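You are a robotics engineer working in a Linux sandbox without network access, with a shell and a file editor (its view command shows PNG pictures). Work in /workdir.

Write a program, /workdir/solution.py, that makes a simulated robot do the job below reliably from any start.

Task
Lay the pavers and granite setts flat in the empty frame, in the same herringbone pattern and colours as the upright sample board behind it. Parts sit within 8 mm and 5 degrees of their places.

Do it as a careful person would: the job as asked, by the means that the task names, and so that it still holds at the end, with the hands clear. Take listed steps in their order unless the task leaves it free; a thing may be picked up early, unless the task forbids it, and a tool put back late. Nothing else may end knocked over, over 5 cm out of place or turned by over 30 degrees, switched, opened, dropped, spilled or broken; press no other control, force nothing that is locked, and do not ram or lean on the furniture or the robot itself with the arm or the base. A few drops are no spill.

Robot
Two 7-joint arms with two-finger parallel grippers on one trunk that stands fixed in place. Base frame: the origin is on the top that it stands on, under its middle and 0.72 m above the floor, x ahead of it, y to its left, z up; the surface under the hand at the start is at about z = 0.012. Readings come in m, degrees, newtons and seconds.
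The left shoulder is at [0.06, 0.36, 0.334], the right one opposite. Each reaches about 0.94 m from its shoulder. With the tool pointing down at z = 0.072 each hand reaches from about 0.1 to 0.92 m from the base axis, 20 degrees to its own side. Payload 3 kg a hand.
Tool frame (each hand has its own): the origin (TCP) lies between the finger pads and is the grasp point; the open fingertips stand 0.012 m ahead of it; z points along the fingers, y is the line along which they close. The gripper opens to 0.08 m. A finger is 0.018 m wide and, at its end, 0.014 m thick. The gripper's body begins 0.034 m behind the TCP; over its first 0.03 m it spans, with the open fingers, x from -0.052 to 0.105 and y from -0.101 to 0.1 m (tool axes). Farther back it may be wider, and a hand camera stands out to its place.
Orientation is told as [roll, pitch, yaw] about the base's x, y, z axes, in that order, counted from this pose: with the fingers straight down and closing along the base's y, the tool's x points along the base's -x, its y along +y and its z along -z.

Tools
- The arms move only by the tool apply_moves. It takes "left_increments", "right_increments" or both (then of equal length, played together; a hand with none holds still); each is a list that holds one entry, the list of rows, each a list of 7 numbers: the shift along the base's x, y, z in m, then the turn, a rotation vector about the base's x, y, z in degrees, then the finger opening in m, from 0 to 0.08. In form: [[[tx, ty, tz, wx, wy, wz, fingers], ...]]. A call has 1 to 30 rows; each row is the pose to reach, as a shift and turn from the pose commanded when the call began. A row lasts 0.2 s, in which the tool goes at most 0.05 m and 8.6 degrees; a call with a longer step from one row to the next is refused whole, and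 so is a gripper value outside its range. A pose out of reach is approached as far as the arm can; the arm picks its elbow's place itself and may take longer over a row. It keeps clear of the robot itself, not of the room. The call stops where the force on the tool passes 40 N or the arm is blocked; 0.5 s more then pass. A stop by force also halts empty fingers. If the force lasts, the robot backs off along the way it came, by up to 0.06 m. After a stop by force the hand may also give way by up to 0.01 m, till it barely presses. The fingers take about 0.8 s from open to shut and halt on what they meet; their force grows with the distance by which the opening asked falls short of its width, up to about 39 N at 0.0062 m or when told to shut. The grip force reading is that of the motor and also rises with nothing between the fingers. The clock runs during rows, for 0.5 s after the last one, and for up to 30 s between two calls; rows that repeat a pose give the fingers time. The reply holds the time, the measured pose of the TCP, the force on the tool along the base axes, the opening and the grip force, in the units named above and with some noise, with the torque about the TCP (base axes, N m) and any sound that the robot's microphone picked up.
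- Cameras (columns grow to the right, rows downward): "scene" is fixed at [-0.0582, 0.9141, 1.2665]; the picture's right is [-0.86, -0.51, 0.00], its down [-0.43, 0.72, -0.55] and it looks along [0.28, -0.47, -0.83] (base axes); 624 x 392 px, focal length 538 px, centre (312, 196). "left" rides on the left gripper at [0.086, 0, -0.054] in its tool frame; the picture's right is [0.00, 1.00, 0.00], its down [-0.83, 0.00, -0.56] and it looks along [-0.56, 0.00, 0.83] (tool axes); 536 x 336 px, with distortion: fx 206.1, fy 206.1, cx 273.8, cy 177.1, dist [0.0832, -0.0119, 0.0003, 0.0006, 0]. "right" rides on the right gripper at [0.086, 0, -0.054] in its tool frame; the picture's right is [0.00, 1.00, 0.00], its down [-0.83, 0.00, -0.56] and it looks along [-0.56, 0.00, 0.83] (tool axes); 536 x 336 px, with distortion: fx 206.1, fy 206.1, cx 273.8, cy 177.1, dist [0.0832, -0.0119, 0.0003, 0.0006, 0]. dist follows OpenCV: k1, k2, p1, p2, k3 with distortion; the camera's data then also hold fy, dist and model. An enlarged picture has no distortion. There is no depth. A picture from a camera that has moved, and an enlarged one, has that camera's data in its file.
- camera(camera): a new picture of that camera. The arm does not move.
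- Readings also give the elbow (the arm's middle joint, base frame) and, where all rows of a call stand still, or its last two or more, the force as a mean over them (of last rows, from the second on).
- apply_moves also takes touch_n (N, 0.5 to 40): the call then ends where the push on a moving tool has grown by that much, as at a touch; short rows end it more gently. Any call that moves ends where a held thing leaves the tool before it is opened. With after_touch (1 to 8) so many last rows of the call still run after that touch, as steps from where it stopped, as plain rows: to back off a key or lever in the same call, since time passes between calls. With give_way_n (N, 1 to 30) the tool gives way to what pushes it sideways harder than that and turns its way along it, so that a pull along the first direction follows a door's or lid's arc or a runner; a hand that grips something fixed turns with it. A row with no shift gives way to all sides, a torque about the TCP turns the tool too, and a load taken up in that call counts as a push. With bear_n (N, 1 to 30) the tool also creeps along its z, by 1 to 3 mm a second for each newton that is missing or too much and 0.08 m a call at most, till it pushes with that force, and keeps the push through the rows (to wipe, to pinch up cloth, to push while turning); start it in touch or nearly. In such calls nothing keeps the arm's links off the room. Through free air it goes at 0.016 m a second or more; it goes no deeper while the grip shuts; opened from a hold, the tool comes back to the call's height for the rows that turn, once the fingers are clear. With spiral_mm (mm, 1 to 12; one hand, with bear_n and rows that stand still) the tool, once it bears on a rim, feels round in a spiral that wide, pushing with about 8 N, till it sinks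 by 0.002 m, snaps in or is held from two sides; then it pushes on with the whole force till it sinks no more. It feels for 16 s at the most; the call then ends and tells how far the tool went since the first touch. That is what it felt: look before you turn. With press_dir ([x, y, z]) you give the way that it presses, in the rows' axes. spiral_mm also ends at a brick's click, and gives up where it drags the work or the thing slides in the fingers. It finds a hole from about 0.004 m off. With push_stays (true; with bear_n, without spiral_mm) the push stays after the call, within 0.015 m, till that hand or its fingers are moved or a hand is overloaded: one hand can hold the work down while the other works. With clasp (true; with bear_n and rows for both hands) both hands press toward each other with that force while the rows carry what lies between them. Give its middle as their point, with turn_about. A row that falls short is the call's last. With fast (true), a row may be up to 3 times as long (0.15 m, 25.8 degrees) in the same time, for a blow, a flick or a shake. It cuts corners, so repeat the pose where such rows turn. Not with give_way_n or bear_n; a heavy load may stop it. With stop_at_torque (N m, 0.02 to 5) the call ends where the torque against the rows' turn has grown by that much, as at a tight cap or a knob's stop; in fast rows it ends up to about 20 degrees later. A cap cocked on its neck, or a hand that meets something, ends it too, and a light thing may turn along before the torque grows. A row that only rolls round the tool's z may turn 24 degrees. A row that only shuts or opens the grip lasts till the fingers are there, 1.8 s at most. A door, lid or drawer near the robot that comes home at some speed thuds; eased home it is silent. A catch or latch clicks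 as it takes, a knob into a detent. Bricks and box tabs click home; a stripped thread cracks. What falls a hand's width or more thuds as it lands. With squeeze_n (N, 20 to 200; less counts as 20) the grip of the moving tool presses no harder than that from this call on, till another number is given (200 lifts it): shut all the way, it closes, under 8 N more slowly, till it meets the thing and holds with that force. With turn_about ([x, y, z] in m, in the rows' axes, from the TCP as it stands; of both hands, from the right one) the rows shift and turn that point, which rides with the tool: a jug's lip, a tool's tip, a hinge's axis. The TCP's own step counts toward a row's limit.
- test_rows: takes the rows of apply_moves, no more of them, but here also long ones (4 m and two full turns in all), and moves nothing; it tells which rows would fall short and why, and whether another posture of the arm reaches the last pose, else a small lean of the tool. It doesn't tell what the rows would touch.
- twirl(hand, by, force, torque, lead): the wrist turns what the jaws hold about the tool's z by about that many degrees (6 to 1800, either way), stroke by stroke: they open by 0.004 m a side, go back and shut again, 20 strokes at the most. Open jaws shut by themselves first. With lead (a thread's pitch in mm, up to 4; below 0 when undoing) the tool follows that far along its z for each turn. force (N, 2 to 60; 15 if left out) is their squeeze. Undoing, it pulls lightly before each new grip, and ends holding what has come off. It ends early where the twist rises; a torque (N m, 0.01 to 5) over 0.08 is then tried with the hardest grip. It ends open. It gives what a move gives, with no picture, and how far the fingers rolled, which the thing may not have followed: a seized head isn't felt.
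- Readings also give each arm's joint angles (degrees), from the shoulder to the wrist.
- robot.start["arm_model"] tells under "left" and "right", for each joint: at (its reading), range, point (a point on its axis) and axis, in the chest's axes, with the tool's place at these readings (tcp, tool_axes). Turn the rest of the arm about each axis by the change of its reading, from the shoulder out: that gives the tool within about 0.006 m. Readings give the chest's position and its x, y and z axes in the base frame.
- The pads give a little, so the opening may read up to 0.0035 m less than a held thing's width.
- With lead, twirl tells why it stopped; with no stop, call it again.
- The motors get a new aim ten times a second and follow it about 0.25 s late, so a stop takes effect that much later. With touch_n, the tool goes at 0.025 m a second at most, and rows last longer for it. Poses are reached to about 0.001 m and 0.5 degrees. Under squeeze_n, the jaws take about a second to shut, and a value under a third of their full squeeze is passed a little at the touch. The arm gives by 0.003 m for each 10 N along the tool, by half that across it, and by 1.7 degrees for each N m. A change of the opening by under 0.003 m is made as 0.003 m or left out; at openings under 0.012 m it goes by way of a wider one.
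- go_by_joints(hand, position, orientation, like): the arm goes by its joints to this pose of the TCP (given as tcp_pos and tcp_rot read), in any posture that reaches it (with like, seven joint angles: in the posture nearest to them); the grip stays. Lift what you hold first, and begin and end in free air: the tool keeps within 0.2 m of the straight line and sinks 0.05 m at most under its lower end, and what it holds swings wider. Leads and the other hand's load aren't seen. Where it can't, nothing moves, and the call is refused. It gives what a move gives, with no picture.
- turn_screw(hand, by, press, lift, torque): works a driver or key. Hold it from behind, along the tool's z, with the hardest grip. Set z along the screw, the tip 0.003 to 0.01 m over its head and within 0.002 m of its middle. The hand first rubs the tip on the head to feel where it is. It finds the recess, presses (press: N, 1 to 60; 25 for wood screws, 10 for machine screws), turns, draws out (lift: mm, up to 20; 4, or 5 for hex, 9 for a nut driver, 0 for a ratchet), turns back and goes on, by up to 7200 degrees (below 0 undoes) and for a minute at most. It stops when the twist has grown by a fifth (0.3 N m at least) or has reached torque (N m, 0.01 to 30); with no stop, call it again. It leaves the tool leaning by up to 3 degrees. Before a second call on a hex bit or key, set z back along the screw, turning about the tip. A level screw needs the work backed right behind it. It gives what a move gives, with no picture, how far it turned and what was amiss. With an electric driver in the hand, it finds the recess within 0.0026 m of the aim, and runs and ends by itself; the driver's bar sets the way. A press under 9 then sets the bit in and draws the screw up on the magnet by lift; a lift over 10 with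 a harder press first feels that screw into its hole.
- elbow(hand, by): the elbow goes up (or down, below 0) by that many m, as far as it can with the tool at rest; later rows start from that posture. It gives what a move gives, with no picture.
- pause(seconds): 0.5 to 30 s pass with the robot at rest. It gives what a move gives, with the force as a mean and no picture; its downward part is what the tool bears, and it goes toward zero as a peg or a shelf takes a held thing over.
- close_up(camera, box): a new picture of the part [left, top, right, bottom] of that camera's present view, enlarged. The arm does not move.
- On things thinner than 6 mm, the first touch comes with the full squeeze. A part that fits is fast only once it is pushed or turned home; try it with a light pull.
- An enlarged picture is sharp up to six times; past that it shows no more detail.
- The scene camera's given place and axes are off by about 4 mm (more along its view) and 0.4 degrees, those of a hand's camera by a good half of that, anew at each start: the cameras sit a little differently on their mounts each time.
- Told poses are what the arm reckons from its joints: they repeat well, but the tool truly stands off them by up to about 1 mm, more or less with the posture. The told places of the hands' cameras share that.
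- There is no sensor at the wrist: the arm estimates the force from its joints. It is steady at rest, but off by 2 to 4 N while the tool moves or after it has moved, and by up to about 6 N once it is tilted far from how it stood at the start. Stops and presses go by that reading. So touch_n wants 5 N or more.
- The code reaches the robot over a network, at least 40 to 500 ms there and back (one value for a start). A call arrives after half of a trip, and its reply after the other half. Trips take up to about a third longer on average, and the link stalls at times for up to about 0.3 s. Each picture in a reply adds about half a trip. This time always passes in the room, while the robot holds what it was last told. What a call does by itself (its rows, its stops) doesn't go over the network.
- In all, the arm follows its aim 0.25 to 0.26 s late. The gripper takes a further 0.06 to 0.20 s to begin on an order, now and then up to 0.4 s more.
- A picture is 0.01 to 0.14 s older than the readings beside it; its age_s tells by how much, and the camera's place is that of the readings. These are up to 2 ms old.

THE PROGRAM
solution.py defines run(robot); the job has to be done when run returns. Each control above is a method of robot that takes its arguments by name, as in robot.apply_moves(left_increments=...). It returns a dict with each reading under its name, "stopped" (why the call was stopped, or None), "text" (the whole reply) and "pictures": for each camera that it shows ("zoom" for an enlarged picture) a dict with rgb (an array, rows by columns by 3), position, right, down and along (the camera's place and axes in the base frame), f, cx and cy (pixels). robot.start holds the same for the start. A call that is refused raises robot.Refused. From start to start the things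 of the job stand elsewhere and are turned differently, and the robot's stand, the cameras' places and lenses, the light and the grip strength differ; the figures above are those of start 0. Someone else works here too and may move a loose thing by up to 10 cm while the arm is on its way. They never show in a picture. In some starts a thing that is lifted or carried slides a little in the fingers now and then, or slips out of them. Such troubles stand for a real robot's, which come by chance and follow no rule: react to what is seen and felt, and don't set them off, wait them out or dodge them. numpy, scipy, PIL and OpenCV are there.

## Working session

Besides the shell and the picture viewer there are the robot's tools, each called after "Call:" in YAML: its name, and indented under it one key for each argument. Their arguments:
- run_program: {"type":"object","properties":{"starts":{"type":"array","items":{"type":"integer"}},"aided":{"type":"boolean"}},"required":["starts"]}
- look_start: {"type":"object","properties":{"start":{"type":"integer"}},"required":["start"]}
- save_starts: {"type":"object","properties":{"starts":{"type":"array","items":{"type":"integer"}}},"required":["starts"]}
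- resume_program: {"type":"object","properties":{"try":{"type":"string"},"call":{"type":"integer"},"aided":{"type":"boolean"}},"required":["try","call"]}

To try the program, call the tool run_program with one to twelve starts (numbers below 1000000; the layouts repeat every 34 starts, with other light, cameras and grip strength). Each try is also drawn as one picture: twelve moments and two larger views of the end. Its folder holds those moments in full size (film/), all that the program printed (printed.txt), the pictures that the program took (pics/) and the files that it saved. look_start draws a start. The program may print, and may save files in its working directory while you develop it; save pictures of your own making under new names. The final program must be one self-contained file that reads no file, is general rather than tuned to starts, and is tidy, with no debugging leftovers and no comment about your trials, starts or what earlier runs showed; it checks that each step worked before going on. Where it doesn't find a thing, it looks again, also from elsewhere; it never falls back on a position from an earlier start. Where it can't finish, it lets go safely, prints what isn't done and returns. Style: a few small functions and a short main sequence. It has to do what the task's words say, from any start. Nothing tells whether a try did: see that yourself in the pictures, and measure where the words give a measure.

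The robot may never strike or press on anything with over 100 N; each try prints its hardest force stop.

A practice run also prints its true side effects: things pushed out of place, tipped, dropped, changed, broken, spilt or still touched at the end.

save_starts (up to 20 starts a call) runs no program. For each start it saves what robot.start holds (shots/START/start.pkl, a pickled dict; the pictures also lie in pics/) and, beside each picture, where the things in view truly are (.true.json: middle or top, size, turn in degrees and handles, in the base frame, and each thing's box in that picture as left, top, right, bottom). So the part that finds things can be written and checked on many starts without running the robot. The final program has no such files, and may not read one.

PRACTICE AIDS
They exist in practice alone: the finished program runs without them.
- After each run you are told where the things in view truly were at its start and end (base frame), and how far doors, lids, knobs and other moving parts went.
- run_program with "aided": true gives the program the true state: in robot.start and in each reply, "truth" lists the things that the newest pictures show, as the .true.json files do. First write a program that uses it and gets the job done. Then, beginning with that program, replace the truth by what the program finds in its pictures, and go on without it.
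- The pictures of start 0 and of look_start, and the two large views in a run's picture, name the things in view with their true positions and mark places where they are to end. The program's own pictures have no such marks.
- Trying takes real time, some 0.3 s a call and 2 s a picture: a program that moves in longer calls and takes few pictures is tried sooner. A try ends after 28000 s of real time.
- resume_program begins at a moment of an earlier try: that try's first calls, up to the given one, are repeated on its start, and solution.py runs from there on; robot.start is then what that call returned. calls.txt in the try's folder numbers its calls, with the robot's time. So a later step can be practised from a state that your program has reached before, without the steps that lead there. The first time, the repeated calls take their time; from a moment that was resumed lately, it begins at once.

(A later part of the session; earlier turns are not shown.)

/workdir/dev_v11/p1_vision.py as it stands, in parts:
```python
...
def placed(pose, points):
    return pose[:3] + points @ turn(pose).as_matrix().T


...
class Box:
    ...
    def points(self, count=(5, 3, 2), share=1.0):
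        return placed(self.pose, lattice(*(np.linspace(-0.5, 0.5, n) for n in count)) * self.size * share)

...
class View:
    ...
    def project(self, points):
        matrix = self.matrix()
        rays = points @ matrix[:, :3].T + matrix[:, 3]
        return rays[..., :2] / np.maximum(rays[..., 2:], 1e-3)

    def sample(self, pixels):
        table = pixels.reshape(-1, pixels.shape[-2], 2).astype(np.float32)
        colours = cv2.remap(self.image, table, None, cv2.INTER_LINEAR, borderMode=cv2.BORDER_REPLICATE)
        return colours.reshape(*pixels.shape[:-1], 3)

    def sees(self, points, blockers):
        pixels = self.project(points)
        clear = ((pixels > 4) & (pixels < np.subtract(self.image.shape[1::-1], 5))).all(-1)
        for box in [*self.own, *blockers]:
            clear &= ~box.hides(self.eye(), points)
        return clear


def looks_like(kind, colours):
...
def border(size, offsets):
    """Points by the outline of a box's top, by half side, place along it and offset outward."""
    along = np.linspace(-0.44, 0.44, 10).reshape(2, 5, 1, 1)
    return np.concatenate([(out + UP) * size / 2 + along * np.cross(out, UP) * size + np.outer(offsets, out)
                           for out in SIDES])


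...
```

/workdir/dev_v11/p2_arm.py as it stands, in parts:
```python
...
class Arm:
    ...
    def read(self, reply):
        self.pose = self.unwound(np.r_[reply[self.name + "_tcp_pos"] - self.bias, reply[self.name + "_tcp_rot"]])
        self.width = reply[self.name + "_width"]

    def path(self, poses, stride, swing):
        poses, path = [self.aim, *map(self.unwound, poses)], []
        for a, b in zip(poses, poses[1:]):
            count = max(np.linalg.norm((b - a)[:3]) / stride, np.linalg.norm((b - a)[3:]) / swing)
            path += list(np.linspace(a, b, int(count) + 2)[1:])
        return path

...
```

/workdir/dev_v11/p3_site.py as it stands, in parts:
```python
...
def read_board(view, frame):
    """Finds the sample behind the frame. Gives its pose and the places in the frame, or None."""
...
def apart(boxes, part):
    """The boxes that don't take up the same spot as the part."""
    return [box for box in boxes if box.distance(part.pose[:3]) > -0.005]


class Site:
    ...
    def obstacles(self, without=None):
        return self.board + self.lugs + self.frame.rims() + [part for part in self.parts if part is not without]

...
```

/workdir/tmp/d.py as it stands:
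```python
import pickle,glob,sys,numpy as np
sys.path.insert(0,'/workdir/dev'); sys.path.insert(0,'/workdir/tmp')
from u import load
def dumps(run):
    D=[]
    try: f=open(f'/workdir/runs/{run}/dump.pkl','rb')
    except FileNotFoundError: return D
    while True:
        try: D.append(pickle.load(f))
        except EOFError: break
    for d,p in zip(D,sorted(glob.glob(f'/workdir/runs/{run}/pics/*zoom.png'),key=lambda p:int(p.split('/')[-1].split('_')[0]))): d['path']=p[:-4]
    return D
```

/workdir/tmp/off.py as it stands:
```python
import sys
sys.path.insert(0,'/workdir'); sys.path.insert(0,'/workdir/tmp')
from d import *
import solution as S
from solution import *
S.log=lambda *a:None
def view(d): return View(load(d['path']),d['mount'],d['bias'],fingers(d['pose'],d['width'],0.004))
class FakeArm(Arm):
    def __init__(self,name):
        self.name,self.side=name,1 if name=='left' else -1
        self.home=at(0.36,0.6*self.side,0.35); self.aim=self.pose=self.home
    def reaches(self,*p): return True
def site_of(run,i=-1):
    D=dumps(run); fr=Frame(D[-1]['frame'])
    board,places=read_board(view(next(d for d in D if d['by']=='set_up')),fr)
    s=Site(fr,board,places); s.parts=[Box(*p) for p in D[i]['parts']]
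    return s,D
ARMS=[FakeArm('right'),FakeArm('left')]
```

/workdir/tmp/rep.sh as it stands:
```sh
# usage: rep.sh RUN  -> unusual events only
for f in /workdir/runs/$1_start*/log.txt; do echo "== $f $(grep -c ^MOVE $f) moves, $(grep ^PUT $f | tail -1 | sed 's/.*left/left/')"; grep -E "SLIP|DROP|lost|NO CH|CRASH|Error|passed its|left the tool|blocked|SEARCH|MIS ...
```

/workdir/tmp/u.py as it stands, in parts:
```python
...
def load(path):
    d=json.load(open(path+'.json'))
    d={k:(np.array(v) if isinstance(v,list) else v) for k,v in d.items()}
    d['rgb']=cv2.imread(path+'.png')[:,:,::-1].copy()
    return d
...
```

Call:
run_program:
  starts: [215,128,249,283,274,290,301,314]
  aided: true

```text
start 215: the program ran to its end; ended at 925 s after 477 calls; force stops 0; side effects: none; picture: runs/037_start215/film.png
truly, at the start (base frame, m): granite sett middle [0.235, 0.092, 0.015], turned -101.0 degrees; beige paver middle [0.558, -0.405, 0.015], turned -18.0 degrees; beige paver middle [0.543, -0.189, 0.015], turned 0.0 degrees; granite sett middle [0.265, -0.009, 0.015], turned 50.0 degrees; red paver middle [0.43, 0.399, 0.015], turned 0.0 degrees; red paver middle [0.549, 0.491, 0.015], turned -1.0 degrees; red paver middle [0.411, 0.308, 0.015], turned 32.0 degrees; red paver middle [0.348, -0.192, 0.015], turned 0.0 degrees; granite sett middle [0.272, 0.17, 0.015], turned -113.0 degrees; beige paver middle [0.286, 0.453, 0.015], turned -53.0 degrees; beige paver middle [0.625, 0.334, 0.015], turned -33.0 degrees; beige paver middle [0.596, -0.282, 0.015], turned 12.0 degrees; granite sett middle [0.274, -0.109, 0.015], turned -12.0 degrees; granite sett middle [0.182, 0.189, 0.015], turned -85.0 degrees; red paver middle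 [0.411, -0.414, 0.015], turned -24.0 degrees; red paver middle [0.39, -0.307, 0.015], turned -3.0 degrees
truly, at the end (base frame, m): granite sett middle [0.503, 0.103, 0.027], turned 180.0 degrees; beige paver middle [0.478, 0.154, 0.027], turned 0.0 degrees; beige paver middle [0.427, -0.001, 0.027], turned 0.0 degrees; granite sett middle [0.35, -0.104, 0.027], turned 90.0 degrees; red paver middle [0.349, 0.18, 0.027], turned -89.0 degrees; red paver middle [0.503, 0.027, 0.027], turned -90.0 degrees; red paver middle [0.401, -0.078, 0.027], turned 90.0 degrees; red paver middle [0.351, -0.027, 0.027], turned -90.0 degrees; granite sett middle [0.452, -0.102, 0.027], turned 90.0 degrees; beige paver middle [0.478, -0.052, 0.027], turned 180.0 degrees; beige paver middle [0.427, 0.204, 0.027], turned 0.0 degrees; beige paver middle [0.376, 0.05, 0.027], turned 0.0 degrees; granite sett middle [0.503, -0.104, 0.027], turned 0.0 degrees; granite sett middle [0.348, 0.102, 0.027], turned -91.0 degrees; red paver middle [0.452, 0.076, 0.027], turned 90.0 degrees; red paver middle [0.401, 0.128, 0.027], turned 90.0 degrees
All parts are laid.

start 128: the program ran to its end; ended at 807 s after 521 calls; force stops 0; side effects: none; picture: runs/037_start128/film.png
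truly, at the start (base frame, m): granite sett middle [0.258, 0.09, 0.015], turned -94.0 degrees; beige paver middle [0.58, -0.406, 0.015], turned 11.0 degrees; beige paver middle [0.571, -0.212, 0.015], turned 23.0 degrees; granite sett middle [0.254, 0.001, 0.015], turned -106.0 degrees; red paver middle [0.381, 0.434, 0.015], turned 11.0 degrees; red paver middle [0.504, 0.518, 0.015], turned 101.0 degrees; red paver middle [0.394, 0.322, 0.015], turned 5.0 degrees; red paver middle [0.422, -0.194, 0.015], turned 1.0 degrees; granite sett middle [0.18, 0.139, 0.015], turned -70.0 degrees; beige paver middle [0.294, 0.54, 0.015], turned -176.0 degrees; beige paver middle [0.651, 0.283, 0.015], turned 5.0 degrees; beige paver middle [0.577, -0.316, 0.015], turned -4.0 degrees; granite sett middle [0.177, 0.027, 0.015], turned -175.0 degrees; granite sett middle [0.143, 0.219, 0.015], turned 14.0 degrees; red paver middle [0.399, -0.432, 0.015], turned 162.0 degrees; red paver middle [0.413, -0.319, 0.015], turned -10.0 degrees
truly, at the end (base frame, m): granite sett middle [0.502, -0.105, 0.027], turned -90.0 degrees; beige paver middle [0.478, 0.153, 0.027], turned 0.0 degrees; beige paver middle [0.426, 0.205, 0.027], turned -1.0 degrees; granite sett middle [0.452, -0.104, 0.027], turned -90.0 degrees; red paver middle [0.348, 0.179, 0.027], turned -91.0 degrees; red paver middle [0.503, 0.024, 0.027], turned 90.0 degrees; red paver middle [0.401, -0.08, 0.027], turned 90.0 degrees; red paver middle [0.35, -0.026, 0.027], turned 88.0 degrees; granite sett middle [0.503, 0.204, 0.027], turned 180.0 degrees; beige paver middle [0.427, -0.001, 0.027], turned 180.0 degrees; beige paver middle [0.478, -0.052, 0.027], turned 0.0 degrees; beige paver middle [0.374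, 0.05, 0.027], turned -1.0 degrees; granite sett middle [0.35, 0.103, 0.027], turned -180.0 degrees; granite sett middle [0.349, -0.103, 0.027], turned -93.0 degrees; red paver middle [0.402, 0.128, 0.027], turned -89.0 degrees; red paver middle [0.453, 0.076, 0.027], turned 90.0 degrees
All parts are laid.

start 249: the program ran to its end; ended at 875 s after 424 calls; force stops 0; side effects: none; picture: runs/037_start249/film.png
truly, at the start (base frame, m): granite sett middle [0.235, 0.092, 0.015], turned -101.0 degrees; beige paver middle [0.558, -0.405, 0.015], turned -18.0 degrees; beige paver middle [0.543, -0.189, 0.015], turned 0.0 degrees; granite sett middle [0.265, -0.009, 0.015], turned 50.0 degrees; red paver middle [0.43, 0.399, 0.015], turned 0.0 degrees; red paver middle [0.549, 0.491, 0.015], turned -1.0 degrees; red paver middle [0.411, 0.308, 0.015], turned 32.0 degrees; red paver middle [0.348, -0.192, 0.015], turned 0.0 degrees; granite sett middle [0.272, 0.17, 0.015], turned -113.0 degrees; beige paver middle [0.286, 0.453, 0.015], turned -53.0 degrees; beige paver middle [0.625, 0.334, 0.015], turned -33.0 degrees; beige paver middle [0.596, -0.282, 0.015], turned 12.0 degrees; granite sett middle [0.274, -0.109, 0.015], turned -12.0 degrees; granite sett middle [0.182, 0.189, 0.015], turned -85.0 degrees; red paver middle [0.411, -0.414, 0.015], turned -24.0 degrees; red paver middle [0.39, -0.307, 0.015], turned -3.0 degrees
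truly, at the end (base frame, m): granite sett middle [0.502, 0.102, 0.027], turned 180.0 degrees; beige paver middle [0.477, 0.153, 0.027], turned 0.0 degrees; beige paver middle [0.427, -0.001, 0.027], turned 0.0 degrees; granite sett middle [0.349, -0.104, 0.027], turned 92.0 degrees; red paver middle [0.348, 0.179, 0.027], turned -91.0 degrees; red paver middle [0.503, 0.025, 0.027], turned -90.0 degrees; red paver middle [0.401, -0.079, 0.027], turned 90.0 degrees; red paver middle [0.348, -0.026, 0.027], turned -89.0 degrees; granite sett middle [0.503, -0.104, 0.027], turned -91.0 degrees; beige paver middle [0.478, -0.052, 0.027], turned -180.0 degrees; beige paver middle [0.427, 0.205, 0.027], turned 0.0 degrees; beige paver middle [0.375, 0.05, 0.027], turned 0.0 degrees; granite sett middle [0.452, -0.103, 0.027], turned 1.0 degrees; granite sett middle [0.35, 0.101, 0.027], turned -90.0 degrees; red paver middle [0.452, 0.075, 0.027], turned 90.0 degrees; red paver middle [0.4, 0.127, 0.027], turned 90.0 degrees
All parts are laid.

start 283: the program ran to its end; ended at 1385 s after 1066 calls; force stops 0; side effects: none; picture: runs/037_start283/film.png
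truly, at the start (base frame, m): granite sett middle [0.235, 0.092, 0.015], turned -101.0 degrees; beige paver middle [0.558, -0.405, 0.015], turned -18.0 degrees; beige paver middle [0.543, -0.189, 0.015], turned 0.0 degrees; granite sett middle [0.265, -0.009, 0.015], turned 50.0 degrees; red paver middle [0.429, 0.399, 0.015], turned 0.0 degrees; red paver middle [0.549, 0.491, 0.015], turned -1.0 degrees; red paver middle [0.411, 0.308, 0.015], turned 32.0 degrees; red paver middle [0.348, -0.192, 0.015], turned 0.0 degrees; granite sett middle [0.272, 0.171, 0.015], turned -113.0 degrees; beige paver middle [0.286, 0.453, 0.015], turned -53.0 degrees; beige paver middle [0.625, 0.335, 0.015], turned -32.0 degrees; beige paver middle [0.596, -0.282, 0.015], turned 13.0 degrees; granite sett middle [0.274, -0.109, 0.015], turned -12.0 degrees; granite sett middle [0.182, 0.189, 0.015], turned -85.0 degrees; red paver middle [0.411, -0.414, 0.015], turned -24.0 degrees; red paver middle [0.39, -0.307, 0.015], turned -3.0 degrees
truly, at the end (base frame, m): granite sett middle [0.503, 0.101, 0.027], turned 180.0 degrees; beige paver middle [0.477, 0.153, 0.027], turned 0.0 degrees; beige paver middle [0.426, -0.001, 0.027], turned 0.0 degrees; granite sett middle [0.348, -0.103, 0.027], turned 90.0 degrees; red paver middle [0.35, 0.179, 0.027], turned -90.0 degrees; red paver middle [0.504, 0.024, 0.027], turned -90.0 degrees; red paver middle [0.4, -0.077, 0.027], turned 90.0 degrees; red paver middle [0.348, -0.027, 0.027], turned -90.0 degrees; granite sett middle [0.453, -0.107, 0.027], turned -90.0 degrees; beige paver middle [0.375, 0.05, 0.027], turned 0.0 degrees; beige paver middle [0.427, 0.204, 0.027], turned 0.0 degrees; beige paver middle [0.477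, -0.052, 0.027], turned 0.0 degrees; granite sett middle [0.504, -0.106, 0.027], turned 0.0 degrees; granite sett middle [0.349, 0.1, 0.027], turned -90.0 degrees; red paver middle [0.452, 0.077, 0.027], turned 89.0 degrees; red paver middle [0.401, 0.127, 0.027], turned 90.0 degrees
All parts are laid.

start 274: the program ran to its end; ended at 857 s after 503 calls; force stops 0; side effects: none; picture: runs/037_start274/film.png
truly, at the start (base frame, m): granite sett middle [0.226, 0.186, 0.015], turned -93.0 degrees; beige paver middle [0.539, -0.306, 0.015], turned 39.0 degrees; beige paver middle [0.54, -0.124, 0.015], turned -10.0 degrees; granite sett middle [0.259, 0.106, 0.015], turned -76.0 degrees; red paver middle [0.39, 0.498, 0.015], turned 0.0 degrees; red paver middle [0.592, 0.567, 0.015], turned -55.0 degrees; red paver middle [0.389, 0.418, 0.015], turned -10.0 degrees; red paver middle [0.409, -0.099, 0.015], turned -33.0 degrees; granite sett middle [0.247, 0.283, 0.015], turned -75.0 degrees; beige paver middle [0.47, 0.6, 0.015], turned 161.0 degrees; beige paver middle [0.623, 0.388, 0.015], turned -8.0 degrees; beige paver middle [0.543, -0.207, 0.015], turned -1.0 degrees; granite sett middle [0.24, 0.018, 0.015], turned -75.0 degrees; granite sett middle [0.277, 0.446, 0.015], turned -155.0 degrees; red paver middle [0.362, -0.313, 0.015], turned -22.0 degrees; red paver middle [0.369, -0.209, 0.015], turned -18.0 degrees
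truly, at the end (base frame, m): granite sett middle [0.503, 0.203, 0.027], turned -180.0 degrees; beige paver middle [0.427, 0.305, 0.027], turned 1.0 degrees; beige paver middle [0.428, 0.101, 0.027], turned 0.0 degrees; granite sett middle [0.349, 0.201, 0.027], turned -90.0 degrees; red paver middle [0.402, 0.022, 0.027], turned -90.0 degrees; red paver middle [0.504, 0.126, 0.027], turned -90.0 degrees; red paver middle [0.351, 0.074, 0.027], turned -90.0 degrees; red paver middle [0.347, 0.279, 0.027], turned -91.0 degrees; granite sett middle [0.453, -0.004, 0.027], turned -89.0 degrees; beige paver middle [0.478, 0.254, 0.027], turned 180.0 degrees; beige paver middle [0.478, 0.049, 0.027], turned 0.0 degrees; beige paver middle [0.373, 0.151, 0.027], turned 0.0 degrees; granite sett middle [0.503, -0.004, 0.027], turned -90.0 degrees; granite sett middle [0.349, -0.005, 0.027], turned -1.0 degrees; red paver middle [0.401, 0.227, 0.027], turned 90.0 degrees; red paver middle [0.452, 0.177, 0.027], turned -90.0 degrees
All parts are laid.

start 290: the program ran to its end; ended at 770 s after 462 calls; force stops 0; side effects: none; picture: runs/037_start290/film.png
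truly, at the start (base frame, m): granite sett middle [0.242, 0.141, 0.015], turned -98.0 degrees; beige paver middle [0.547, -0.337, 0.015], turned 15.0 degrees; beige paver middle [0.602, -0.144, 0.015], turned -39.0 degrees; granite sett middle [0.261, 0.065, 0.015], turned -87.0 degrees; red paver middle [0.403, 0.46, 0.015], turned 5.0 degrees; red paver middle [0.573, 0.5, 0.015], turned -92.0 degrees; red paver middle [0.378, 0.374, 0.015], turned -18.0 degrees; red paver middle [0.352, -0.143, 0.015], turned 0.0 degrees; granite sett middle [0.265, 0.225, 0.015], turned -102.0 degrees; beige paver middle [0.31, 0.575, 0.015], turned -122.0 degrees; beige paver middle [0.578, 0.288, 0.015], turned -88.0 degrees; beige paver middle [0.522, -0.248, 0.015], turned 10.0 degrees; granite sett middle [0.184, 0.036, 0.015], turned -68.0 degrees; granite sett middle [0.178, 0.217, 0.015], turned -95.0 degrees; red paver middle [0.362, -0.335, 0.015], turned 7.0 degrees; red paver middle [0.331, -0.236, 0.015], turned 7.0 degrees
truly, at the end (base frame, m): granite sett middle [0.504, -0.053, 0.027], turned 180.0 degrees; beige paver middle [0.478, 0.205, 0.027], turned 0.0 degrees; beige paver middle [0.478, -0.001, 0.027], turned -180.0 degrees; granite sett middle [0.453, -0.056, 0.027], turned -90.0 degrees; red paver middle [0.401, 0.178, 0.027], turned -90.0 degrees; red paver middle [0.503, 0.075, 0.027], turned -90.0 degrees; red paver middle [0.35, 0.23, 0.027], turned 90.0 degrees; red paver middle [0.349, 0.024, 0.027], turned -88.0 degrees; granite sett middle [0.35, -0.053, 0.027], turned -90.0 degrees; beige paver middle [0.426, 0.255, 0.027], turned 0.0 degrees; beige paver middle [0.426, 0.049, 0.027], turned 0.0 degrees; beige paver middle [0.375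, 0.101, 0.027], turned -1.0 degrees; granite sett middle [0.502, 0.151, 0.027], turned -90.0 degrees; granite sett middle [0.349, 0.153, 0.027], turned -88.0 degrees; red paver middle [0.452, 0.126, 0.027], turned 89.0 degrees; red paver middle [0.401, -0.028, 0.027], turned -89.0 degrees
All parts are laid.

start 301: the program ran to its end; ended at 701 s after 411 calls; force stops 0; side effects: none; picture: runs/037_start301/film.png
truly, at the start (base frame, m): granite sett middle [0.271, 0.191, 0.015], turned -99.0 degrees; beige paver middle [0.594, -0.318, 0.015], turned -100.0 degrees; beige paver middle [0.566, -0.119, 0.015], turned -1.0 degrees; granite sett middle [0.25, 0.11, 0.015], turned -91.0 degrees; red paver middle [0.397, 0.504, 0.015], turned -8.0 degrees; red paver middle [0.601, 0.535, 0.015], turned -95.0 degrees; red paver middle [0.404, 0.411, 0.015], turned 8.0 degrees; red paver middle [0.396, -0.118, 0.015], turned -13.0 degrees; granite sett middle [0.235, 0.286, 0.015], turned -62.0 degrees; beige paver middle [0.416, 0.59, 0.015], turned -1.0 degrees; beige paver middle [0.631, 0.412, 0.015], turned -24.0 degrees; beige paver middle [0.565, -0.203, 0.015], turned -5.0 degrees; granite sett middle [0.258, 0.033, 0.015], turned -9.0 degrees; granite sett middle [0.249, 0.45, 0.015], turned -48.0 degrees; red paver middle [0.448, -0.333, 0.015], turned 5.0 degrees; red paver middle [0.383, -0.236, 0.015], turned -173.0 degrees
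truly, at the end (base frame, m): granite sett middle [0.451, -0.006, 0.027], turned -89.0 degrees; beige paver middle [0.427, 0.305, 0.027], turned 180.0 degrees; beige paver middle [0.374, 0.15, 0.027], turned 1.0 degrees; granite sett middle [0.35, 0.204, 0.027], turned -180.0 degrees; red paver middle [0.4, 0.022, 0.027], turned -91.0 degrees; red paver middle [0.503, 0.125, 0.027], turned -90.0 degrees; red paver middle [0.348, 0.073, 0.027], turned -91.0 degrees; red paver middle [0.452, 0.176, 0.027], turned -90.0 degrees; granite sett middle [0.502, 0.202, 0.027], turned 180.0 degrees; beige paver middle [0.477, 0.048, 0.027], turned 0.0 degrees; beige paver middle [0.426, 0.099, 0.027], turned 0.0 degrees; beige paver middle [0.477, 0.255, 0.027], turned 0.0 degrees; granite sett middle [0.502, -0.003, 0.027], turned 0.0 degrees; granite sett middle [0.347, -0.004, 0.027], turned 89.0 degrees; red paver middle [0.401, 0.229, 0.027], turned 90.0 degrees; red paver middle [0.348, 0.28, 0.027], turned -91.0 degrees
All parts are laid.

start 314: the program ran to its end; ended at 776 s after 475 calls; force stops 0; side effects: none; picture: runs/037_start314/film.png
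truly, at the start (base frame, m): granite sett middle [0.256, 0.182, 0.015], turned -75.0 degrees; beige paver middle [0.557, -0.28, 0.015], turned 1.0 degrees; beige paver middle [0.59, -0.089, 0.015], turned 10.0 degrees; granite sett middle [0.208, 0.097, 0.015], turned -89.0 degrees; red paver middle [0.425, 0.506, 0.015], turned 10.0 degrees; red paver middle [0.567, 0.624, 0.015], turned -68.0 degrees; red paver middle [0.393, 0.419, 0.015], turned -3.0 degrees; red paver middle [0.379, -0.123, 0.015], turned -12.0 degrees; granite sett middle [0.218, 0.258, 0.015], turned -77.0 degrees; beige paver middle [0.288, 0.565, 0.015], turned -43.0 degrees; beige paver middle [0.644, 0.411, 0.015], turned 157.0 degrees; beige paver middle [0.535, -0.205, 0.015], turned 3.0 degrees; granite sett middle [0.247, 0.007, 0.015], turned -96.0 degrees; granite sett middle [0.278, 0.397, 0.015], turned -93.0 degrees; red paver middle [0.421, -0.333, 0.015], turned 29.0 degrees; red paver middle [0.325, -0.23, 0.015], turned -1.0 degrees
truly, at the end (base frame, m): granite sett middle [0.452, -0.005, 0.027], turned -90.0 degrees; beige paver middle [0.374, 0.15, 0.027], turned 0.0 degrees; beige paver middle [0.426, 0.304, 0.027], turned 1.0 degrees; granite sett middle [0.503, 0.303, 0.027], turned -180.0 degrees; red paver middle [0.402, 0.023, 0.027], turned -90.0 degrees; red paver middle [0.504, 0.125, 0.027], turned -90.0 degrees; red paver middle [0.349, 0.074, 0.027], turned -90.0 degrees; red paver middle [0.452, 0.176, 0.027], turned -90.0 degrees; granite sett middle [0.503, -0.004, 0.027], turned -180.0 degrees; beige paver middle [0.426, 0.1, 0.027], turned 0.0 degrees; beige paver middle [0.478, 0.047, 0.027], turned -179.0 degrees; beige paver middle [0.478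, 0.253, 0.027], turned 0.0 degrees; granite sett middle [0.35, 0.202, 0.027], turned -91.0 degrees; granite sett middle [0.351, -0.003, 0.027], turned 179.0 degrees; red paver middle [0.401, 0.227, 0.027], turned 90.0 degrees; red paver middle [0.35, 0.28, 0.027], turned -89.0 degrees
All parts are laid.
```

```bash
cd /workdir && rm -rf dev_v11 && cp -r dev dev_v11; bash tmp/rep.sh 037 190 40
```

```text
== /workdir/runs/037_start128/log.txt 22 moves, left 0
  lost beige [0.58 -0.392 0.015 0 0 1.828] 0.29 
MISSING [] []
  left to [0.3945 0.3218 0.0915 0 0 4.927] 0 w 0.0158 [0.9, 0.6, -1.2] STOP 3  the held thing left the tool; the commanded pose is now the  354.2
SLIPPED [0.394 0.3216 0.0918 0.2 0 5.3] 0.0158
MISSING [] []
MOVE shifts
MOVE shifts
== /workdir/runs/037_start215/log.txt 20 moves, left 0
MOVE nudges
  lost beige [0.4783 -0.0566 0.027 0 0 -6.059] 0.49 TRUE [-0.7 -4.6 -7.  -6.1] t8
  SEARCH beige 0.03 [0.4792 -0.0515 0.0335 -0.1333 -8.525 0.5202] 0.71 TRUE [ 0.2  0.5 -0.5  0.5] t8
  SEARCH beige 0.05 [0.4809 -0.064 0.0238 -3.91 -9.035 0.3652] 0.46 TRUE [  1.9 -12.  -10.2   0.4] t8
MISSING [] []
MOVE shifts
  lost beige [0.449 -0.0687 0.0335 -0.1333 -8.525 10.07] 0.43 
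MISSING [] []
== /workdir/runs/037_start249/log.txt 18 moves, left 0
  lost red [0.5593 0.4837 0.015 -0.1 0.2 -12.29] 0.14 
MISSING [] []
== /workdir/runs/037_start274/log.txt 21 moves, left 0
  lost red [0.3637 -0.3261 0.015 -0.1 -0.1 -23.62] 0.2 
MISSING [] []
MOVE shifts
MOVE nudges
  left to [0.3893 0.4188 0.0915 0 0 -10.09] 0 w 0.0213 [0.3, 1.2, -0.3] STOP 3  the held thing left the tool; the commanded pose is now the  737.4
SLIPPED [0.3892 0.4189 0.0914 0.2 -0.2 -10.2] 0.0213
MISSING [] []
== /workdir/runs/037_start283/log.txt 33 moves, left 0
  lost beige [0.4286 0.2035 0.027 0 0 -0.3806] 0.5 TRUE [ 2.6 -0.5 -0.   0.6] t0
  lost beige [0.4763 0.152 0.027 0 0 -0.6858] 0.4 TRUE [ 0.3  0.  -0.   0.3] t0
  SEARCH beige 0.03 [0.4064 0.1756 0.0503 25.43 15.3 -64.47] 0.3 
  SEARCH beige 0.05 [0.422 0.1733 0.0778 9.72 -6.366 -36.35] 0.31 
MISSING ['beige', 'beige', 'beige'] [('beige paver', [0.476, 0.152, 0.027], -1.0, 0), ('beige paver', [0.426, 0.204, 0.027], -1.0, 0), ('beige paver', [0.596, -0.282, 0.015], 13.0, 0)]
MOVE nudges
  lost beige [0.4068 0.2041 0.027 0 0 2.921] 0.51 TRUE [-19.2   0.1  -0.    3.9] t0
  lost beige [0.4763 0.152 0.027 0 0 -0.9587] 0.31 TRUE [ 0.3  0.  -0.   0. ] t0
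  SEARCH beige 0.03 [0.3513 0.1709 0.0123 4.089 -2.2 -82.71] 0.25 
  SEARCH beige 0.05 [0.3558 0.1689 0.0191 18.09 -25.19 -98.45] 0.25 
MISSING ['beige', 'beige'] [('beige paver', [0.476, 0.152, 0.027], -1.0, 0), ('beige paver', [0.426, 0.204, 0.027], -1.0, 0), ('beige paver', [0.596, -0.282, 0.015], 13.0, 0)]
MOVE nudges
  lost beige [0.4274 0.2038 0.027 0 0 3.195] 0.51 TRUE [ 1.4 -0.2 -0.   4.2] t0
  lost beige [0.4767 0.1534 0.027 0 0 0.4972] 0.47 TRUE [ 0.7  0.4 -0.   1.5] t0
  SEARCH beige 0.03 [0.4325 0.1816 0.0308 18.04 -18.57 16.46] 0.33 TRUE [  6.5 -22.4   3.8  17.5] t0
  SEARCH beige 0.05 [0.4271 0.1517 0.0462 6.547 5.944 44.31] 0.32 
MISSING ['beige', 'beige'] [('beige paver', [0.476, 0.153, 0.027], -1.0, 0), ('beige paver', [0.426, 0.204, 0.027], -1.0, 0)]
  lost beige [0.5872 -0.2841 0.015 0 0 12.65] 0.5 TRUE [-7.8 -2.1  0.   0.7] t0
  lost beige [0.5402 -0.1874 0.015 0 0 21.18] 0.49 TRUE [-3.8  1.6  0.  17.2] t0
  SEARCH beige 0.03 [0.5919 -0.2786 0.0567 -20.47 -36.62 23.16] 0.35 
  SEARCH beige 0.05 [0.5926 -0.2782 0.0546 -3.878 -34.05 28.37] 0.35 
MISSING ['beige', 'beige', 'beige'] [('beige paver', [0.476, 0.153, 0.027], -1.0, 0), ('beige paver', [0.544, -0.189, 0.015], 4.0, 0), ('beige paver', [0.426, 0.204, 0.027], -1.0, 0)]
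  lost beige [0.5873 -0.2843 0.015 0 0 11.82] 0.45 TRUE [-7.7 -2.3  0.  -0.2] t0
  lost beige [0.5574 -0.1933 0.015 0 0 13.65] 0.3 TRUE [13.4 -4.3  0.   9.6] t0
  SEARCH beige 0.03 [0.5931 -0.2835 0.0269 -1.471 11.45 14.59] 0.35 TRUE [-1.9 -1.5 11.9  2.6] t0
  SEARCH beige 0.05 [0.5673 -0.2586 0.0766 0.5639 0.1832 13.68] 0.33 
MISSING ['beige', 'beige', 'beige', 'beige'] [('beige paver', [0.476, 0.153, 0.027], -1.0, 0), ('beige paver', [0.544, -0.189, 0.015], 4.0, 0), ('beige paver', [0.426, 0.204, 0.027], -1.0, 0
  lost beige [0.2858 0.4526 0.015 0 0 128.3] 0.42 TRUE [-0.2 -0.4  0.   1.3] t0
  SEARCH beige 0.03 [0.283 0.4517 0.0525 8.249 34.29 -48.06] 0.59 
  SEARCH beige 0.05 [0.2818 0.4585 0.0659 -1.365 42.12 -45.98] 0.59 
MISSING ['beige', 'beige', 'beige'] [('beige paver', [0.476, 0.153, 0.027], -1.0, 0), ('beige paver', [0.544, -0.189, 0.015], 4.0, 0), ('beige paver', [0.426, 0.204, 0.027], -1.0, 0), ('beig
MOVE clearings
  lost beige [0.2844 0.4573 0.0659 -1.365 42.12 -46.3] 0.62 
  SEARCH beige 0.03 [0.2863 0.4531 0.0422 2.68 31.61 -49.71] 0.36 TRUE [ 0.3  0.1 27.2  3.3] t0
  SEARCH beige 0.05 [0.2851 0.4591 0.0427 1.302 -35.39 125.2] 0.33 TRUE [-0.9  6.1 27.7 -1.8] t0
MISSING ['beige', 'beige', 'beige', 'beige'] [('beige paver', [0.476, 0.153, 0.027], -1.0, 0), ('beige paver', [0.544, -0.189, 0.015], 4.0, 0), ('beige paver', [0.426, 0.204, 0.027], -1.0, 0
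  lost beige [0.2879 0.4507 0.015 0 0 127.6] 0.36 TRUE [ 1.9 -2.3  0.   0.6] t0
  SEARCH beige 0.03 [0.3179 0.4567 0.0399 -5.583 -25.68 78.81] 0.53 
  SEARCH beige 0.05 [0.3177 0.4488 0.0376 -0.4448 -21.68 87.3] 0.6 
MISSING ['beige', 'beige', 'beige', 'beige'] [('beige paver', [0.476, 0.153, 0.027], -1.0, 0), ('beige paver', [0.544, -0.189, 0.015], 4.0, 0), ('beige paver', [0.286, 0.453, 0.015], -53.0, 
== /workdir/runs/037_start290/log.txt 21 moves, left 0
MOVE nudges
  left to [0.3767 0.3756 0.0915 0 0 -18.41] 0 w 0.0333 [1.3, -0.1, -0.7] STOP 3  the held thing left the tool; the commanded pose is now the  364.2
SLIPPED [0.3762 0.3751 0.0919 0.1 0.1 -18.5] 0.0333
MISSING [] []
MOVE shifts
MOVE shifts
== /workdir/runs/037_start301/log.txt 17 moves, left 0
== /workdir/runs/037_start314/log.txt 20 moves, left 0
  left to [0.4509 0.0461 0.0915 0 0 -0.019] 0 w 0.0245 [-1.9, 3.4, 2.0] STOP 8  the held thing left the tool; the commanded pose is now the  486.3
SLIPPED [0.4682 0.3209 0.091 0.5 -0.1 -17.2] 0.0245
MISSING [] []
MOVE clearings
MOVE shifts
```

```bash
cd /workdir/tmp && cat > a2.py <<'E'
from off import *
from bz import tb
from PIL import Image
s,D=site_of('037_start283')
tiles=[];n=0
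for i,d in enumerate(D):
    if d['by'] not in('survey','approach','check') or 'path' not in d: continue
    v=view(d); T=[b for b in map(tb,d['truth']) if b]; s.parts=T
    for p in T:
        if p.kind=='beige' and v.sees(p.points()[1::2],apart(s.obstacles(),p)).mean()>0.75 and np.linalg.norm(p.pose[:2]-d['pose'][:2])<0.15:
            pts=border(p.size,[-0.009]); core=v.sample(v.project(placed(p.pose,pts.reshape(-1,3))[None])).reshape(8,5,3).mean(1)
            ok=looks_like('beige',core).mean()
            if i<75: print(i,d['hand'],d['by'],p.pose[:2],core.mean(0).round(2),ok)
            if ok<0.6 and len(tiles)<6 and i>n+5: tiles.append(load(d['path'])['rgb']); n=i
Image.fromarray(np.vstack([np.hstack(tiles[:3]),np.hstack(tiles[3:6])])).save('m1.png')
E
python3 a2.py | head -60
```

```text
Traceback (most recent call last):
  File "/workdir/tmp/a2.py", line 4, in <module>
    s,D=site_of('037_start283')
        ~~~~~~~^^^^^^^^^^^^^^^^
  File "/workdir/tmp/off.py", line 15, in site_of
    board,places=read_board(view(next(d for d in D if d['by']=='set_up')),fr)
    ^^^^^^^^^^^^
TypeError: cannot unpack non-iterable NoneType object
```

View /workdir/tmp/m1.png

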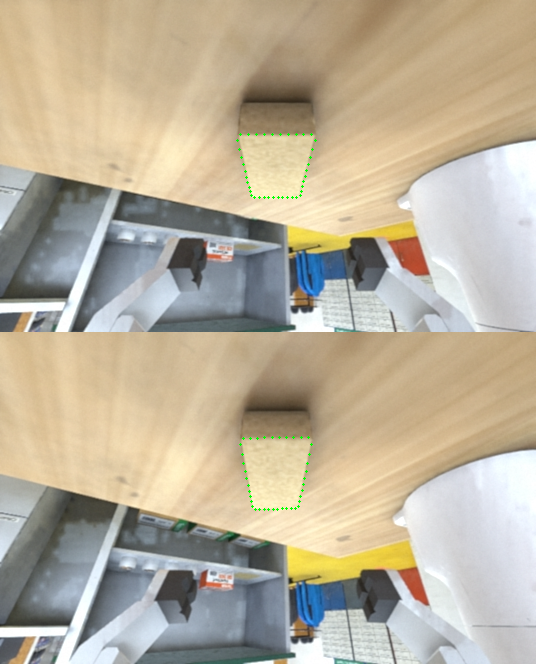

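```bash
cd /workdir/tmp && python3 - <<'E'
s=open('off.py').read()
s=s.replace("board,places=read_board(view(next(d for d in D if d['by']=='set_up')),fr)","board,places=next(r for r in (read_board(view(d),fr) for d in D if d['by']=='set_up') if r)")
open('off.py','w').write(s)
E
python3 a2.py | head -60; python3 - <<'E'
import sys; sys.path.insert(0,'/workdir/tmp')
from off import *
print([(i,d['hand']) for i,d in enumerate(dumps('037_start283')) if d['by']=='set_up'])
E
```

```text
18 right survey [ 0.558 -0.405] [ 0.15 -0.22  0.15] 0.75
18 right survey [ 0.543 -0.189] [ 0.17 -0.29  0.09] 0.75
18 right survey [ 0.596 -0.282] [ 0.17 -0.29  0.09] 0.5
21 left survey [0.286 0.453] [ 0.2  -0.05  0.06] 1.0
22 left survey [0.625 0.335] [ 0.13 -0.04  0.04] 1.0
27 left approach [0.625 0.335] [ 0.13 -0.06  0.03] 1.0
30 left check [0.426 0.204] [ 0.19 -0.03  0.04] 1.0
31 right approach [ 0.558 -0.405] [ 0.13 -0.21  0.11] 1.0
31 right approach [ 0.596 -0.282] [ 0.18 -0.35 -0.01] 0.0
34 right check [0.476 0.152] [ 0.09 -0.01  0.1 ] 1.0
34 right check [0.426 0.204] [ 0.15 -0.12  0.16] 0.625
35 right check [0.476 0.152] [ 0.13 -0.11  0.18] 0.25
36 right check [0.476 0.152] [ 0.2  -0.19  0.21] 0.0
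36 right check [0.426 0.204] [ 0.24 -0.27  0.14] 0.25
37 right check [0.476 0.152] [ 0.16 -0.15  0.19] 0.0
37 right check [0.426 0.204] [ 0.17 -0.18  0.16] 0.25
38 right approach [ 0.543 -0.189] [ 0.14 -0.18  0.16] 0.375
38 right approach [ 0.596 -0.282] [ 0.14 -0.19  0.15] 0.5
43 right check [ 0.544 -0.189] [ 0.19 -0.25  0.13] 0.75
43 right check [ 0.596 -0.282] [ 0.19 -0.26  0.12] 0.625
44 right check [0.476 0.152] [ 0.08 -0.02  0.12] 1.0
44 right check [0.426 0.204] [ 0.09 -0.02  0.12] 0.75
45 right approach [0.426 0.204] [ 0.23 -0.24  0.18] 0.375
46 right check [0.476 0.152] [ 0.23 -0.26  0.16] 0.625
46 right check [0.426 0.204] [ 0.23 -0.24  0.17] 0.375
47 right check [0.476 0.152] [ 0.16 -0.17  0.2 ] 0.0
47 right check [0.426 0.204] [ 0.16 -0.18  0.19] 0.0
48 right check [0.476 0.152] [ 0.16 -0.17  0.18] 0.0
48 right check [0.426 0.204] [ 0.17 -0.18  0.18] 0.0
49 right check [0.476 0.152] [ 0.09 -0.17  0.11] 0.75
49 right check [0.426 0.204] [ 0.19 -0.17  0.14] 0.5
50 right approach [ 0.544 -0.189] [ 0.16 -0.24  0.16] 0.375
50 right approach [ 0.596 -0.282] [ 0.11 -0.14  0.12] 0.875
55 right check [ 0.544 -0.189] [ 0.16 -0.29  0.04] 0.75
55 right check [ 0.595 -0.282] [ 0.13 -0.21  0.11] 1.0
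56 right check [0.476 0.152] [ 0.07 -0.02  0.12] 1.0
56 right check [0.426 0.204] [ 0.08 -0.04  0.14] 0.5
60 right check [0.476 0.153] [ 0.21 -0.22  0.16] 0.5
61 left approach [0.476 0.153] [0.16 0.   0.03] 1.0
61 left approach [0.426 0.204] [0.18 0.   0.04] 1.0
62 left check [0.476 0.153] [0.16 0.01 0.04] 1.0
62 left check [0.426 0.204] [0.18 0.01 0.04] 1.0
70 right check [0.476 0.153] [ 0.25 -0.26  0.15] 0.75
70 right check [0.426 0.204] [ 0.26 -0.3   0.12] 0.375
71 right check [0.476 0.153] [ 0.2  -0.22  0.17] 0.375
71 right check [0.426 0.204] [ 0.22 -0.28  0.1 ] 0.375
72 right check [0.476 0.153] [ 0.22 -0.23  0.18] 0.0
72 right check [0.426 0.204] [ 0.24 -0.27  0.15] 0.375
73 right check [0.476 0.153] [ 0.24 -0.26  0.17] 0.25
74 right approach [ 0.544 -0.189] [ 0.19 -0.31  0.11] 0.25
74 right approach [ 0.595 -0.282] [ 0.16 -0.25  0.12] 0.375
[(6, 'right'), (7, 'right'), (8, 'right'), (14, 'left')]
```

View /workdir/tmp/m1.png

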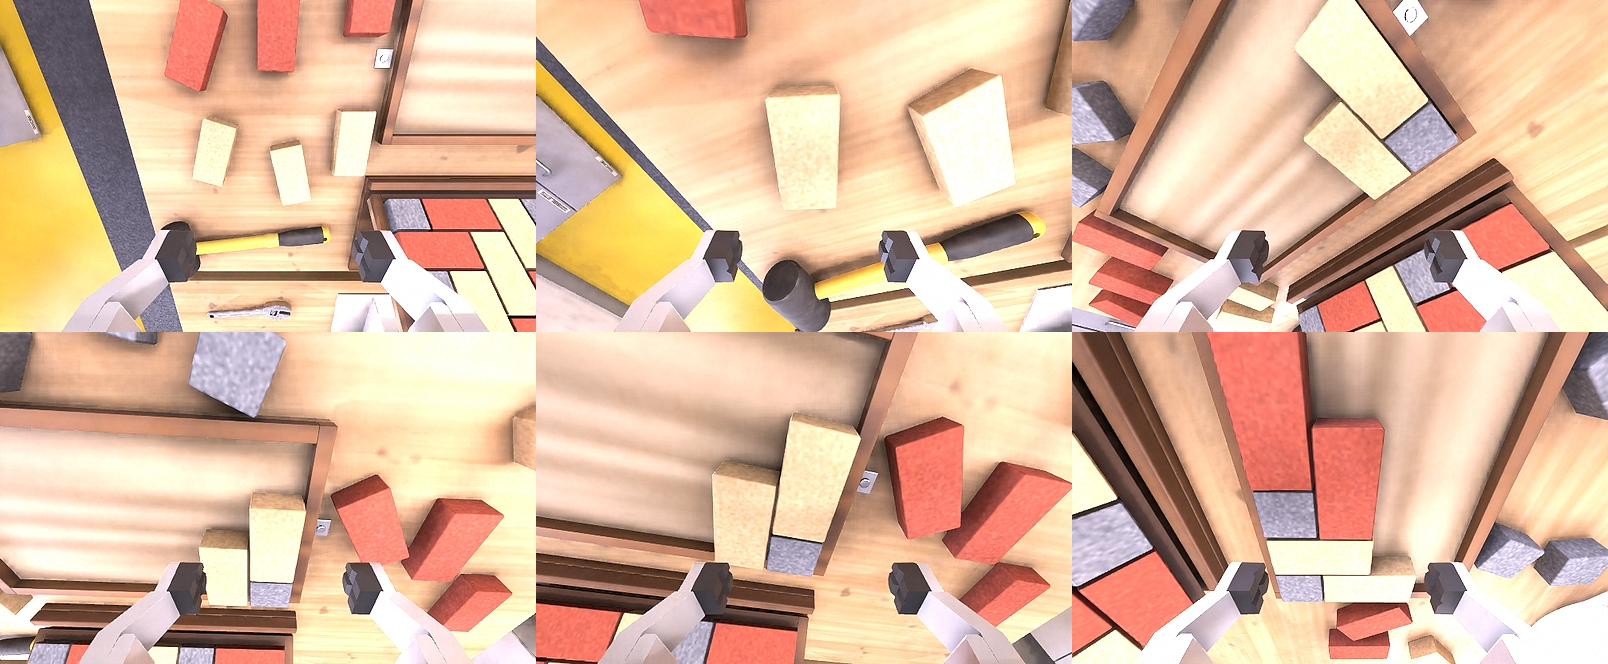

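Call:
save_starts:
  starts: [320,321,322,323,324,325,326,327,328,329,330,331,332,333,334,335,336,337,338,339]

```text
shots/320: start.pkl, pics/000_scene.true.json, pics/000_right.true.json, pics/000_left.true.json
shots/321: start.pkl, pics/000_scene.true.json, pics/000_right.true.json, pics/000_left.true.json
shots/322: start.pkl, pics/000_scene.true.json, pics/000_right.true.json, pics/000_left.true.json
shots/323: start.pkl, pics/000_scene.true.json, pics/000_right.true.json, pics/000_left.true.json
shots/324: start.pkl, pics/000_scene.true.json, pics/000_right.true.json, pics/000_left.true.json
shots/325: start.pkl, pics/000_scene.true.json, pics/000_right.true.json, pics/000_left.true.json
shots/326: start.pkl, pics/000_scene.true.json, pics/000_right.true.json, pics/000_left.true.json
shots/327: start.pkl, pics/000_scene.true.json, pics/000_right.true.json, pics/000_left.true.json
shots/328: start.pkl, pics/000_scene.true.json, pics/000_right.true.json, pics/000_left.true.json
shots/329: start.pkl, pics/000_scene.true.json, pics/000_right.true.json, pics/000_left.true.json
shots/330: start.pkl, pics/000_scene.true.json, pics/000_right.true.json, pics/000_left.true.json
shots/331: start.pkl, pics/000_scene.true.json, pics/000_right.true.json, pics/000_left.true.json
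shots/332: start.pkl, pics/000_scene.true.json, pics/000_right.true.json, pics/000_left.true.json
shots/333: start.pkl, pics/000_scene.true.json, pics/000_right.true.json, pics/000_left.true.json
shots/334: start.pkl, pics/000_scene.true.json, pics/000_right.true.json, pics/000_left.true.json
shots/335: start.pkl, pics/000_scene.true.json, pics/000_right.true.json, pics/000_left.true.json
shots/336: start.pkl, pics/000_scene.true.json, pics/000_right.true.json, pics/000_left.true.json
shots/337: start.pkl, pics/000_scene.true.json, pics/000_right.true.json, pics/000_left.true.json
shots/338: start.pkl, pics/000_scene.true.json, pics/000_right.true.json, pics/000_left.true.json
shots/339: start.pkl, pics/000_scene.true.json, pics/000_right.true.json, pics/000_left.true.json
```

Call:
save_starts:
  starts: [340,341,342,343,344,345,346,347,348,349,350,351,352,353,354,355,356,357,358,359]

```text
shots/340: start.pkl, pics/000_scene.true.json, pics/000_right.true.json, pics/000_left.true.json
shots/341: start.pkl, pics/000_scene.true.json, pics/000_right.true.json, pics/000_left.true.json
shots/342: start.pkl, pics/000_scene.true.json, pics/000_right.true.json, pics/000_left.true.json
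shots/343: start.pkl, pics/000_scene.true.json, pics/000_right.true.json, pics/000_left.true.json
shots/344: start.pkl, pics/000_scene.true.json, pics/000_right.true.json, pics/000_left.true.json
shots/345: start.pkl, pics/000_scene.true.json, pics/000_right.true.json, pics/000_left.true.json
shots/346: start.pkl, pics/000_scene.true.json, pics/000_right.true.json, pics/000_left.true.json
shots/347: start.pkl, pics/000_scene.true.json, pics/000_right.true.json, pics/000_left.true.json
shots/348: start.pkl, pics/000_scene.true.json, pics/000_right.true.json, pics/000_left.true.json
shots/349: start.pkl, pics/000_scene.true.json, pics/000_right.true.json, pics/000_left.true.json
shots/350: start.pkl, pics/000_scene.true.json, pics/000_right.true.json, pics/000_left.true.json
shots/351: start.pkl, pics/000_scene.true.json, pics/000_right.true.json, pics/000_left.true.json
shots/352: start.pkl, pics/000_scene.true.json, pics/000_right.true.json, pics/000_left.true.json
shots/353: start.pkl, pics/000_scene.true.json, pics/000_right.true.json, pics/000_left.true.json
shots/354: start.pkl, pics/000_scene.true.json, pics/000_right.true.json, pics/000_left.true.json
shots/355: start.pkl, pics/000_scene.true.json, pics/000_right.true.json, pics/000_left.true.json
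shots/356: start.pkl, pics/000_scene.true.json, pics/000_right.true.json, pics/000_left.true.json
shots/357: start.pkl, pics/000_scene.true.json, pics/000_right.true.json, pics/000_left.true.json
shots/358: start.pkl, pics/000_scene.true.json, pics/000_right.true.json, pics/000_left.true.json
shots/359: start.pkl, pics/000_scene.true.json, pics/000_right.true.json, pics/000_left.true.json
```

```bash
cd /workdir; cat tmp/u.py; ls shots | tr '\n' ' '; ls shots/320 shots/320/pics; head -c 900 shots/320/pics/*left.json; head -c 700 shots/320/pics/*left.true.json
```

```text
import cv2,numpy as np,json,glob,os
def load(path):
    d=json.load(open(path+'.json'))
    d={k:(np.array(v) if isinstance(v,list) else v) for k,v in d.items()}
    d['rgb']=cv2.imread(path+'.png')[:,:,::-1].copy()
    return d
def proj(p,X):
    R=np.array([p['right'],p['down'],p['along']])
    c=(X-p['position'])@R.T
    x,y=c[...,0]/c[...,2],c[...,1]/c[...,2]
    if 'dist' in p:
        k1,k2,p1,p2,k3=p['dist']; r2=x*x+y*y
        g=1+k1*r2+k2*r2**2+k3*r2**3
        x,y=x*g+2*p1*x*y+p2*(r2+2*x*x),y*g+p1*(r2+2*y*y)+2*p2*x*y
    return np.stack([p['f']*x+p['cx'],p.get('fy',p['f'])*y+p['cy']],-1)
def rect(p,z,x0,x1,y0,y1,s=0.0005):
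    xs=np.arange(x1,x0,-s); ys=np.arange(y1,y0,-s)
    X=np.stack(np.broadcast_arrays(xs[:,None],ys[None,:],z),-1)
    uv=proj(p,X).astype(np.float32)-0.5
    return cv2.remap(p['rgb'],uv[...,0],uv[...,1],cv2.INTER_CUBIC)
0 1 10 11 12 13 14 15 16 17 18 19 2 3 320 321 322 323 324 325 326 327 328 329 330 331 332 333 334 335 336 337 338 339 340 341 342 343 344 345 346 347 348 349 350 351 352 353 354 355 356 357 358 359 4 5 6 7 8 9 shots/320:
pics
start.pkl

shots/320/pics:
000_left.json
000_left.png
000_left.true.json
000_right.json
000_right.png
000_right.true.json
000_scene.json
000_scene.png
000_scene.true.json
{"position": [0.4441, 0.4329, 0.3407], "right": [0.002, 1.0, 0.0018], "down": [0.8272, -0.0026, 0.5619], "along": [0.5619, 0.0004, -0.8272], "f": 206.1, "cx": 273.8, "cy": 177.1, "fy": 206.1, "dist": [0.0832, -0.0119, 0.0003, 0.0006, 0], "model": "radial", "age_s": 0.023}{"time_s": 0.0, "things": [{"name": "granite sett", "centre": [0.248, 0.091, 0.015], "size": [0.05, 0.05, 0.03], "yaw": -90.0, "tilt": 0, "foot_top_z": [0.0, 0.03]}, {"name": "beige paver", "centre": [0.566, -0.418, 0.015], "size": [0.102, 0.05, 0.03], "yaw": -101.0, "tilt": 0, "foot_top_z": [0.0, 0.03]}, {"name": "beige paver", "centre": [0.585, -0.218, 0.015], "size": [0.102, 0.05, 0.03], "yaw": 17.0, "tilt": 0, "foot_top_z": [0.0, 0.03]}, {"name": "granite sett", "centre": [0.257, 0.01, 0.015], "size": [0.05, 0.05, 0.03], "yaw": -61.0, "tilt": 0, "foot_top_z": [0.0, 0.03]}, {"name": "red paver", "centre": [0.414, 0.41, 0.015], "size": [0.102, 0.05, 0.03], "yaw": 3.0, "tilt": 0, "foot_top_
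```

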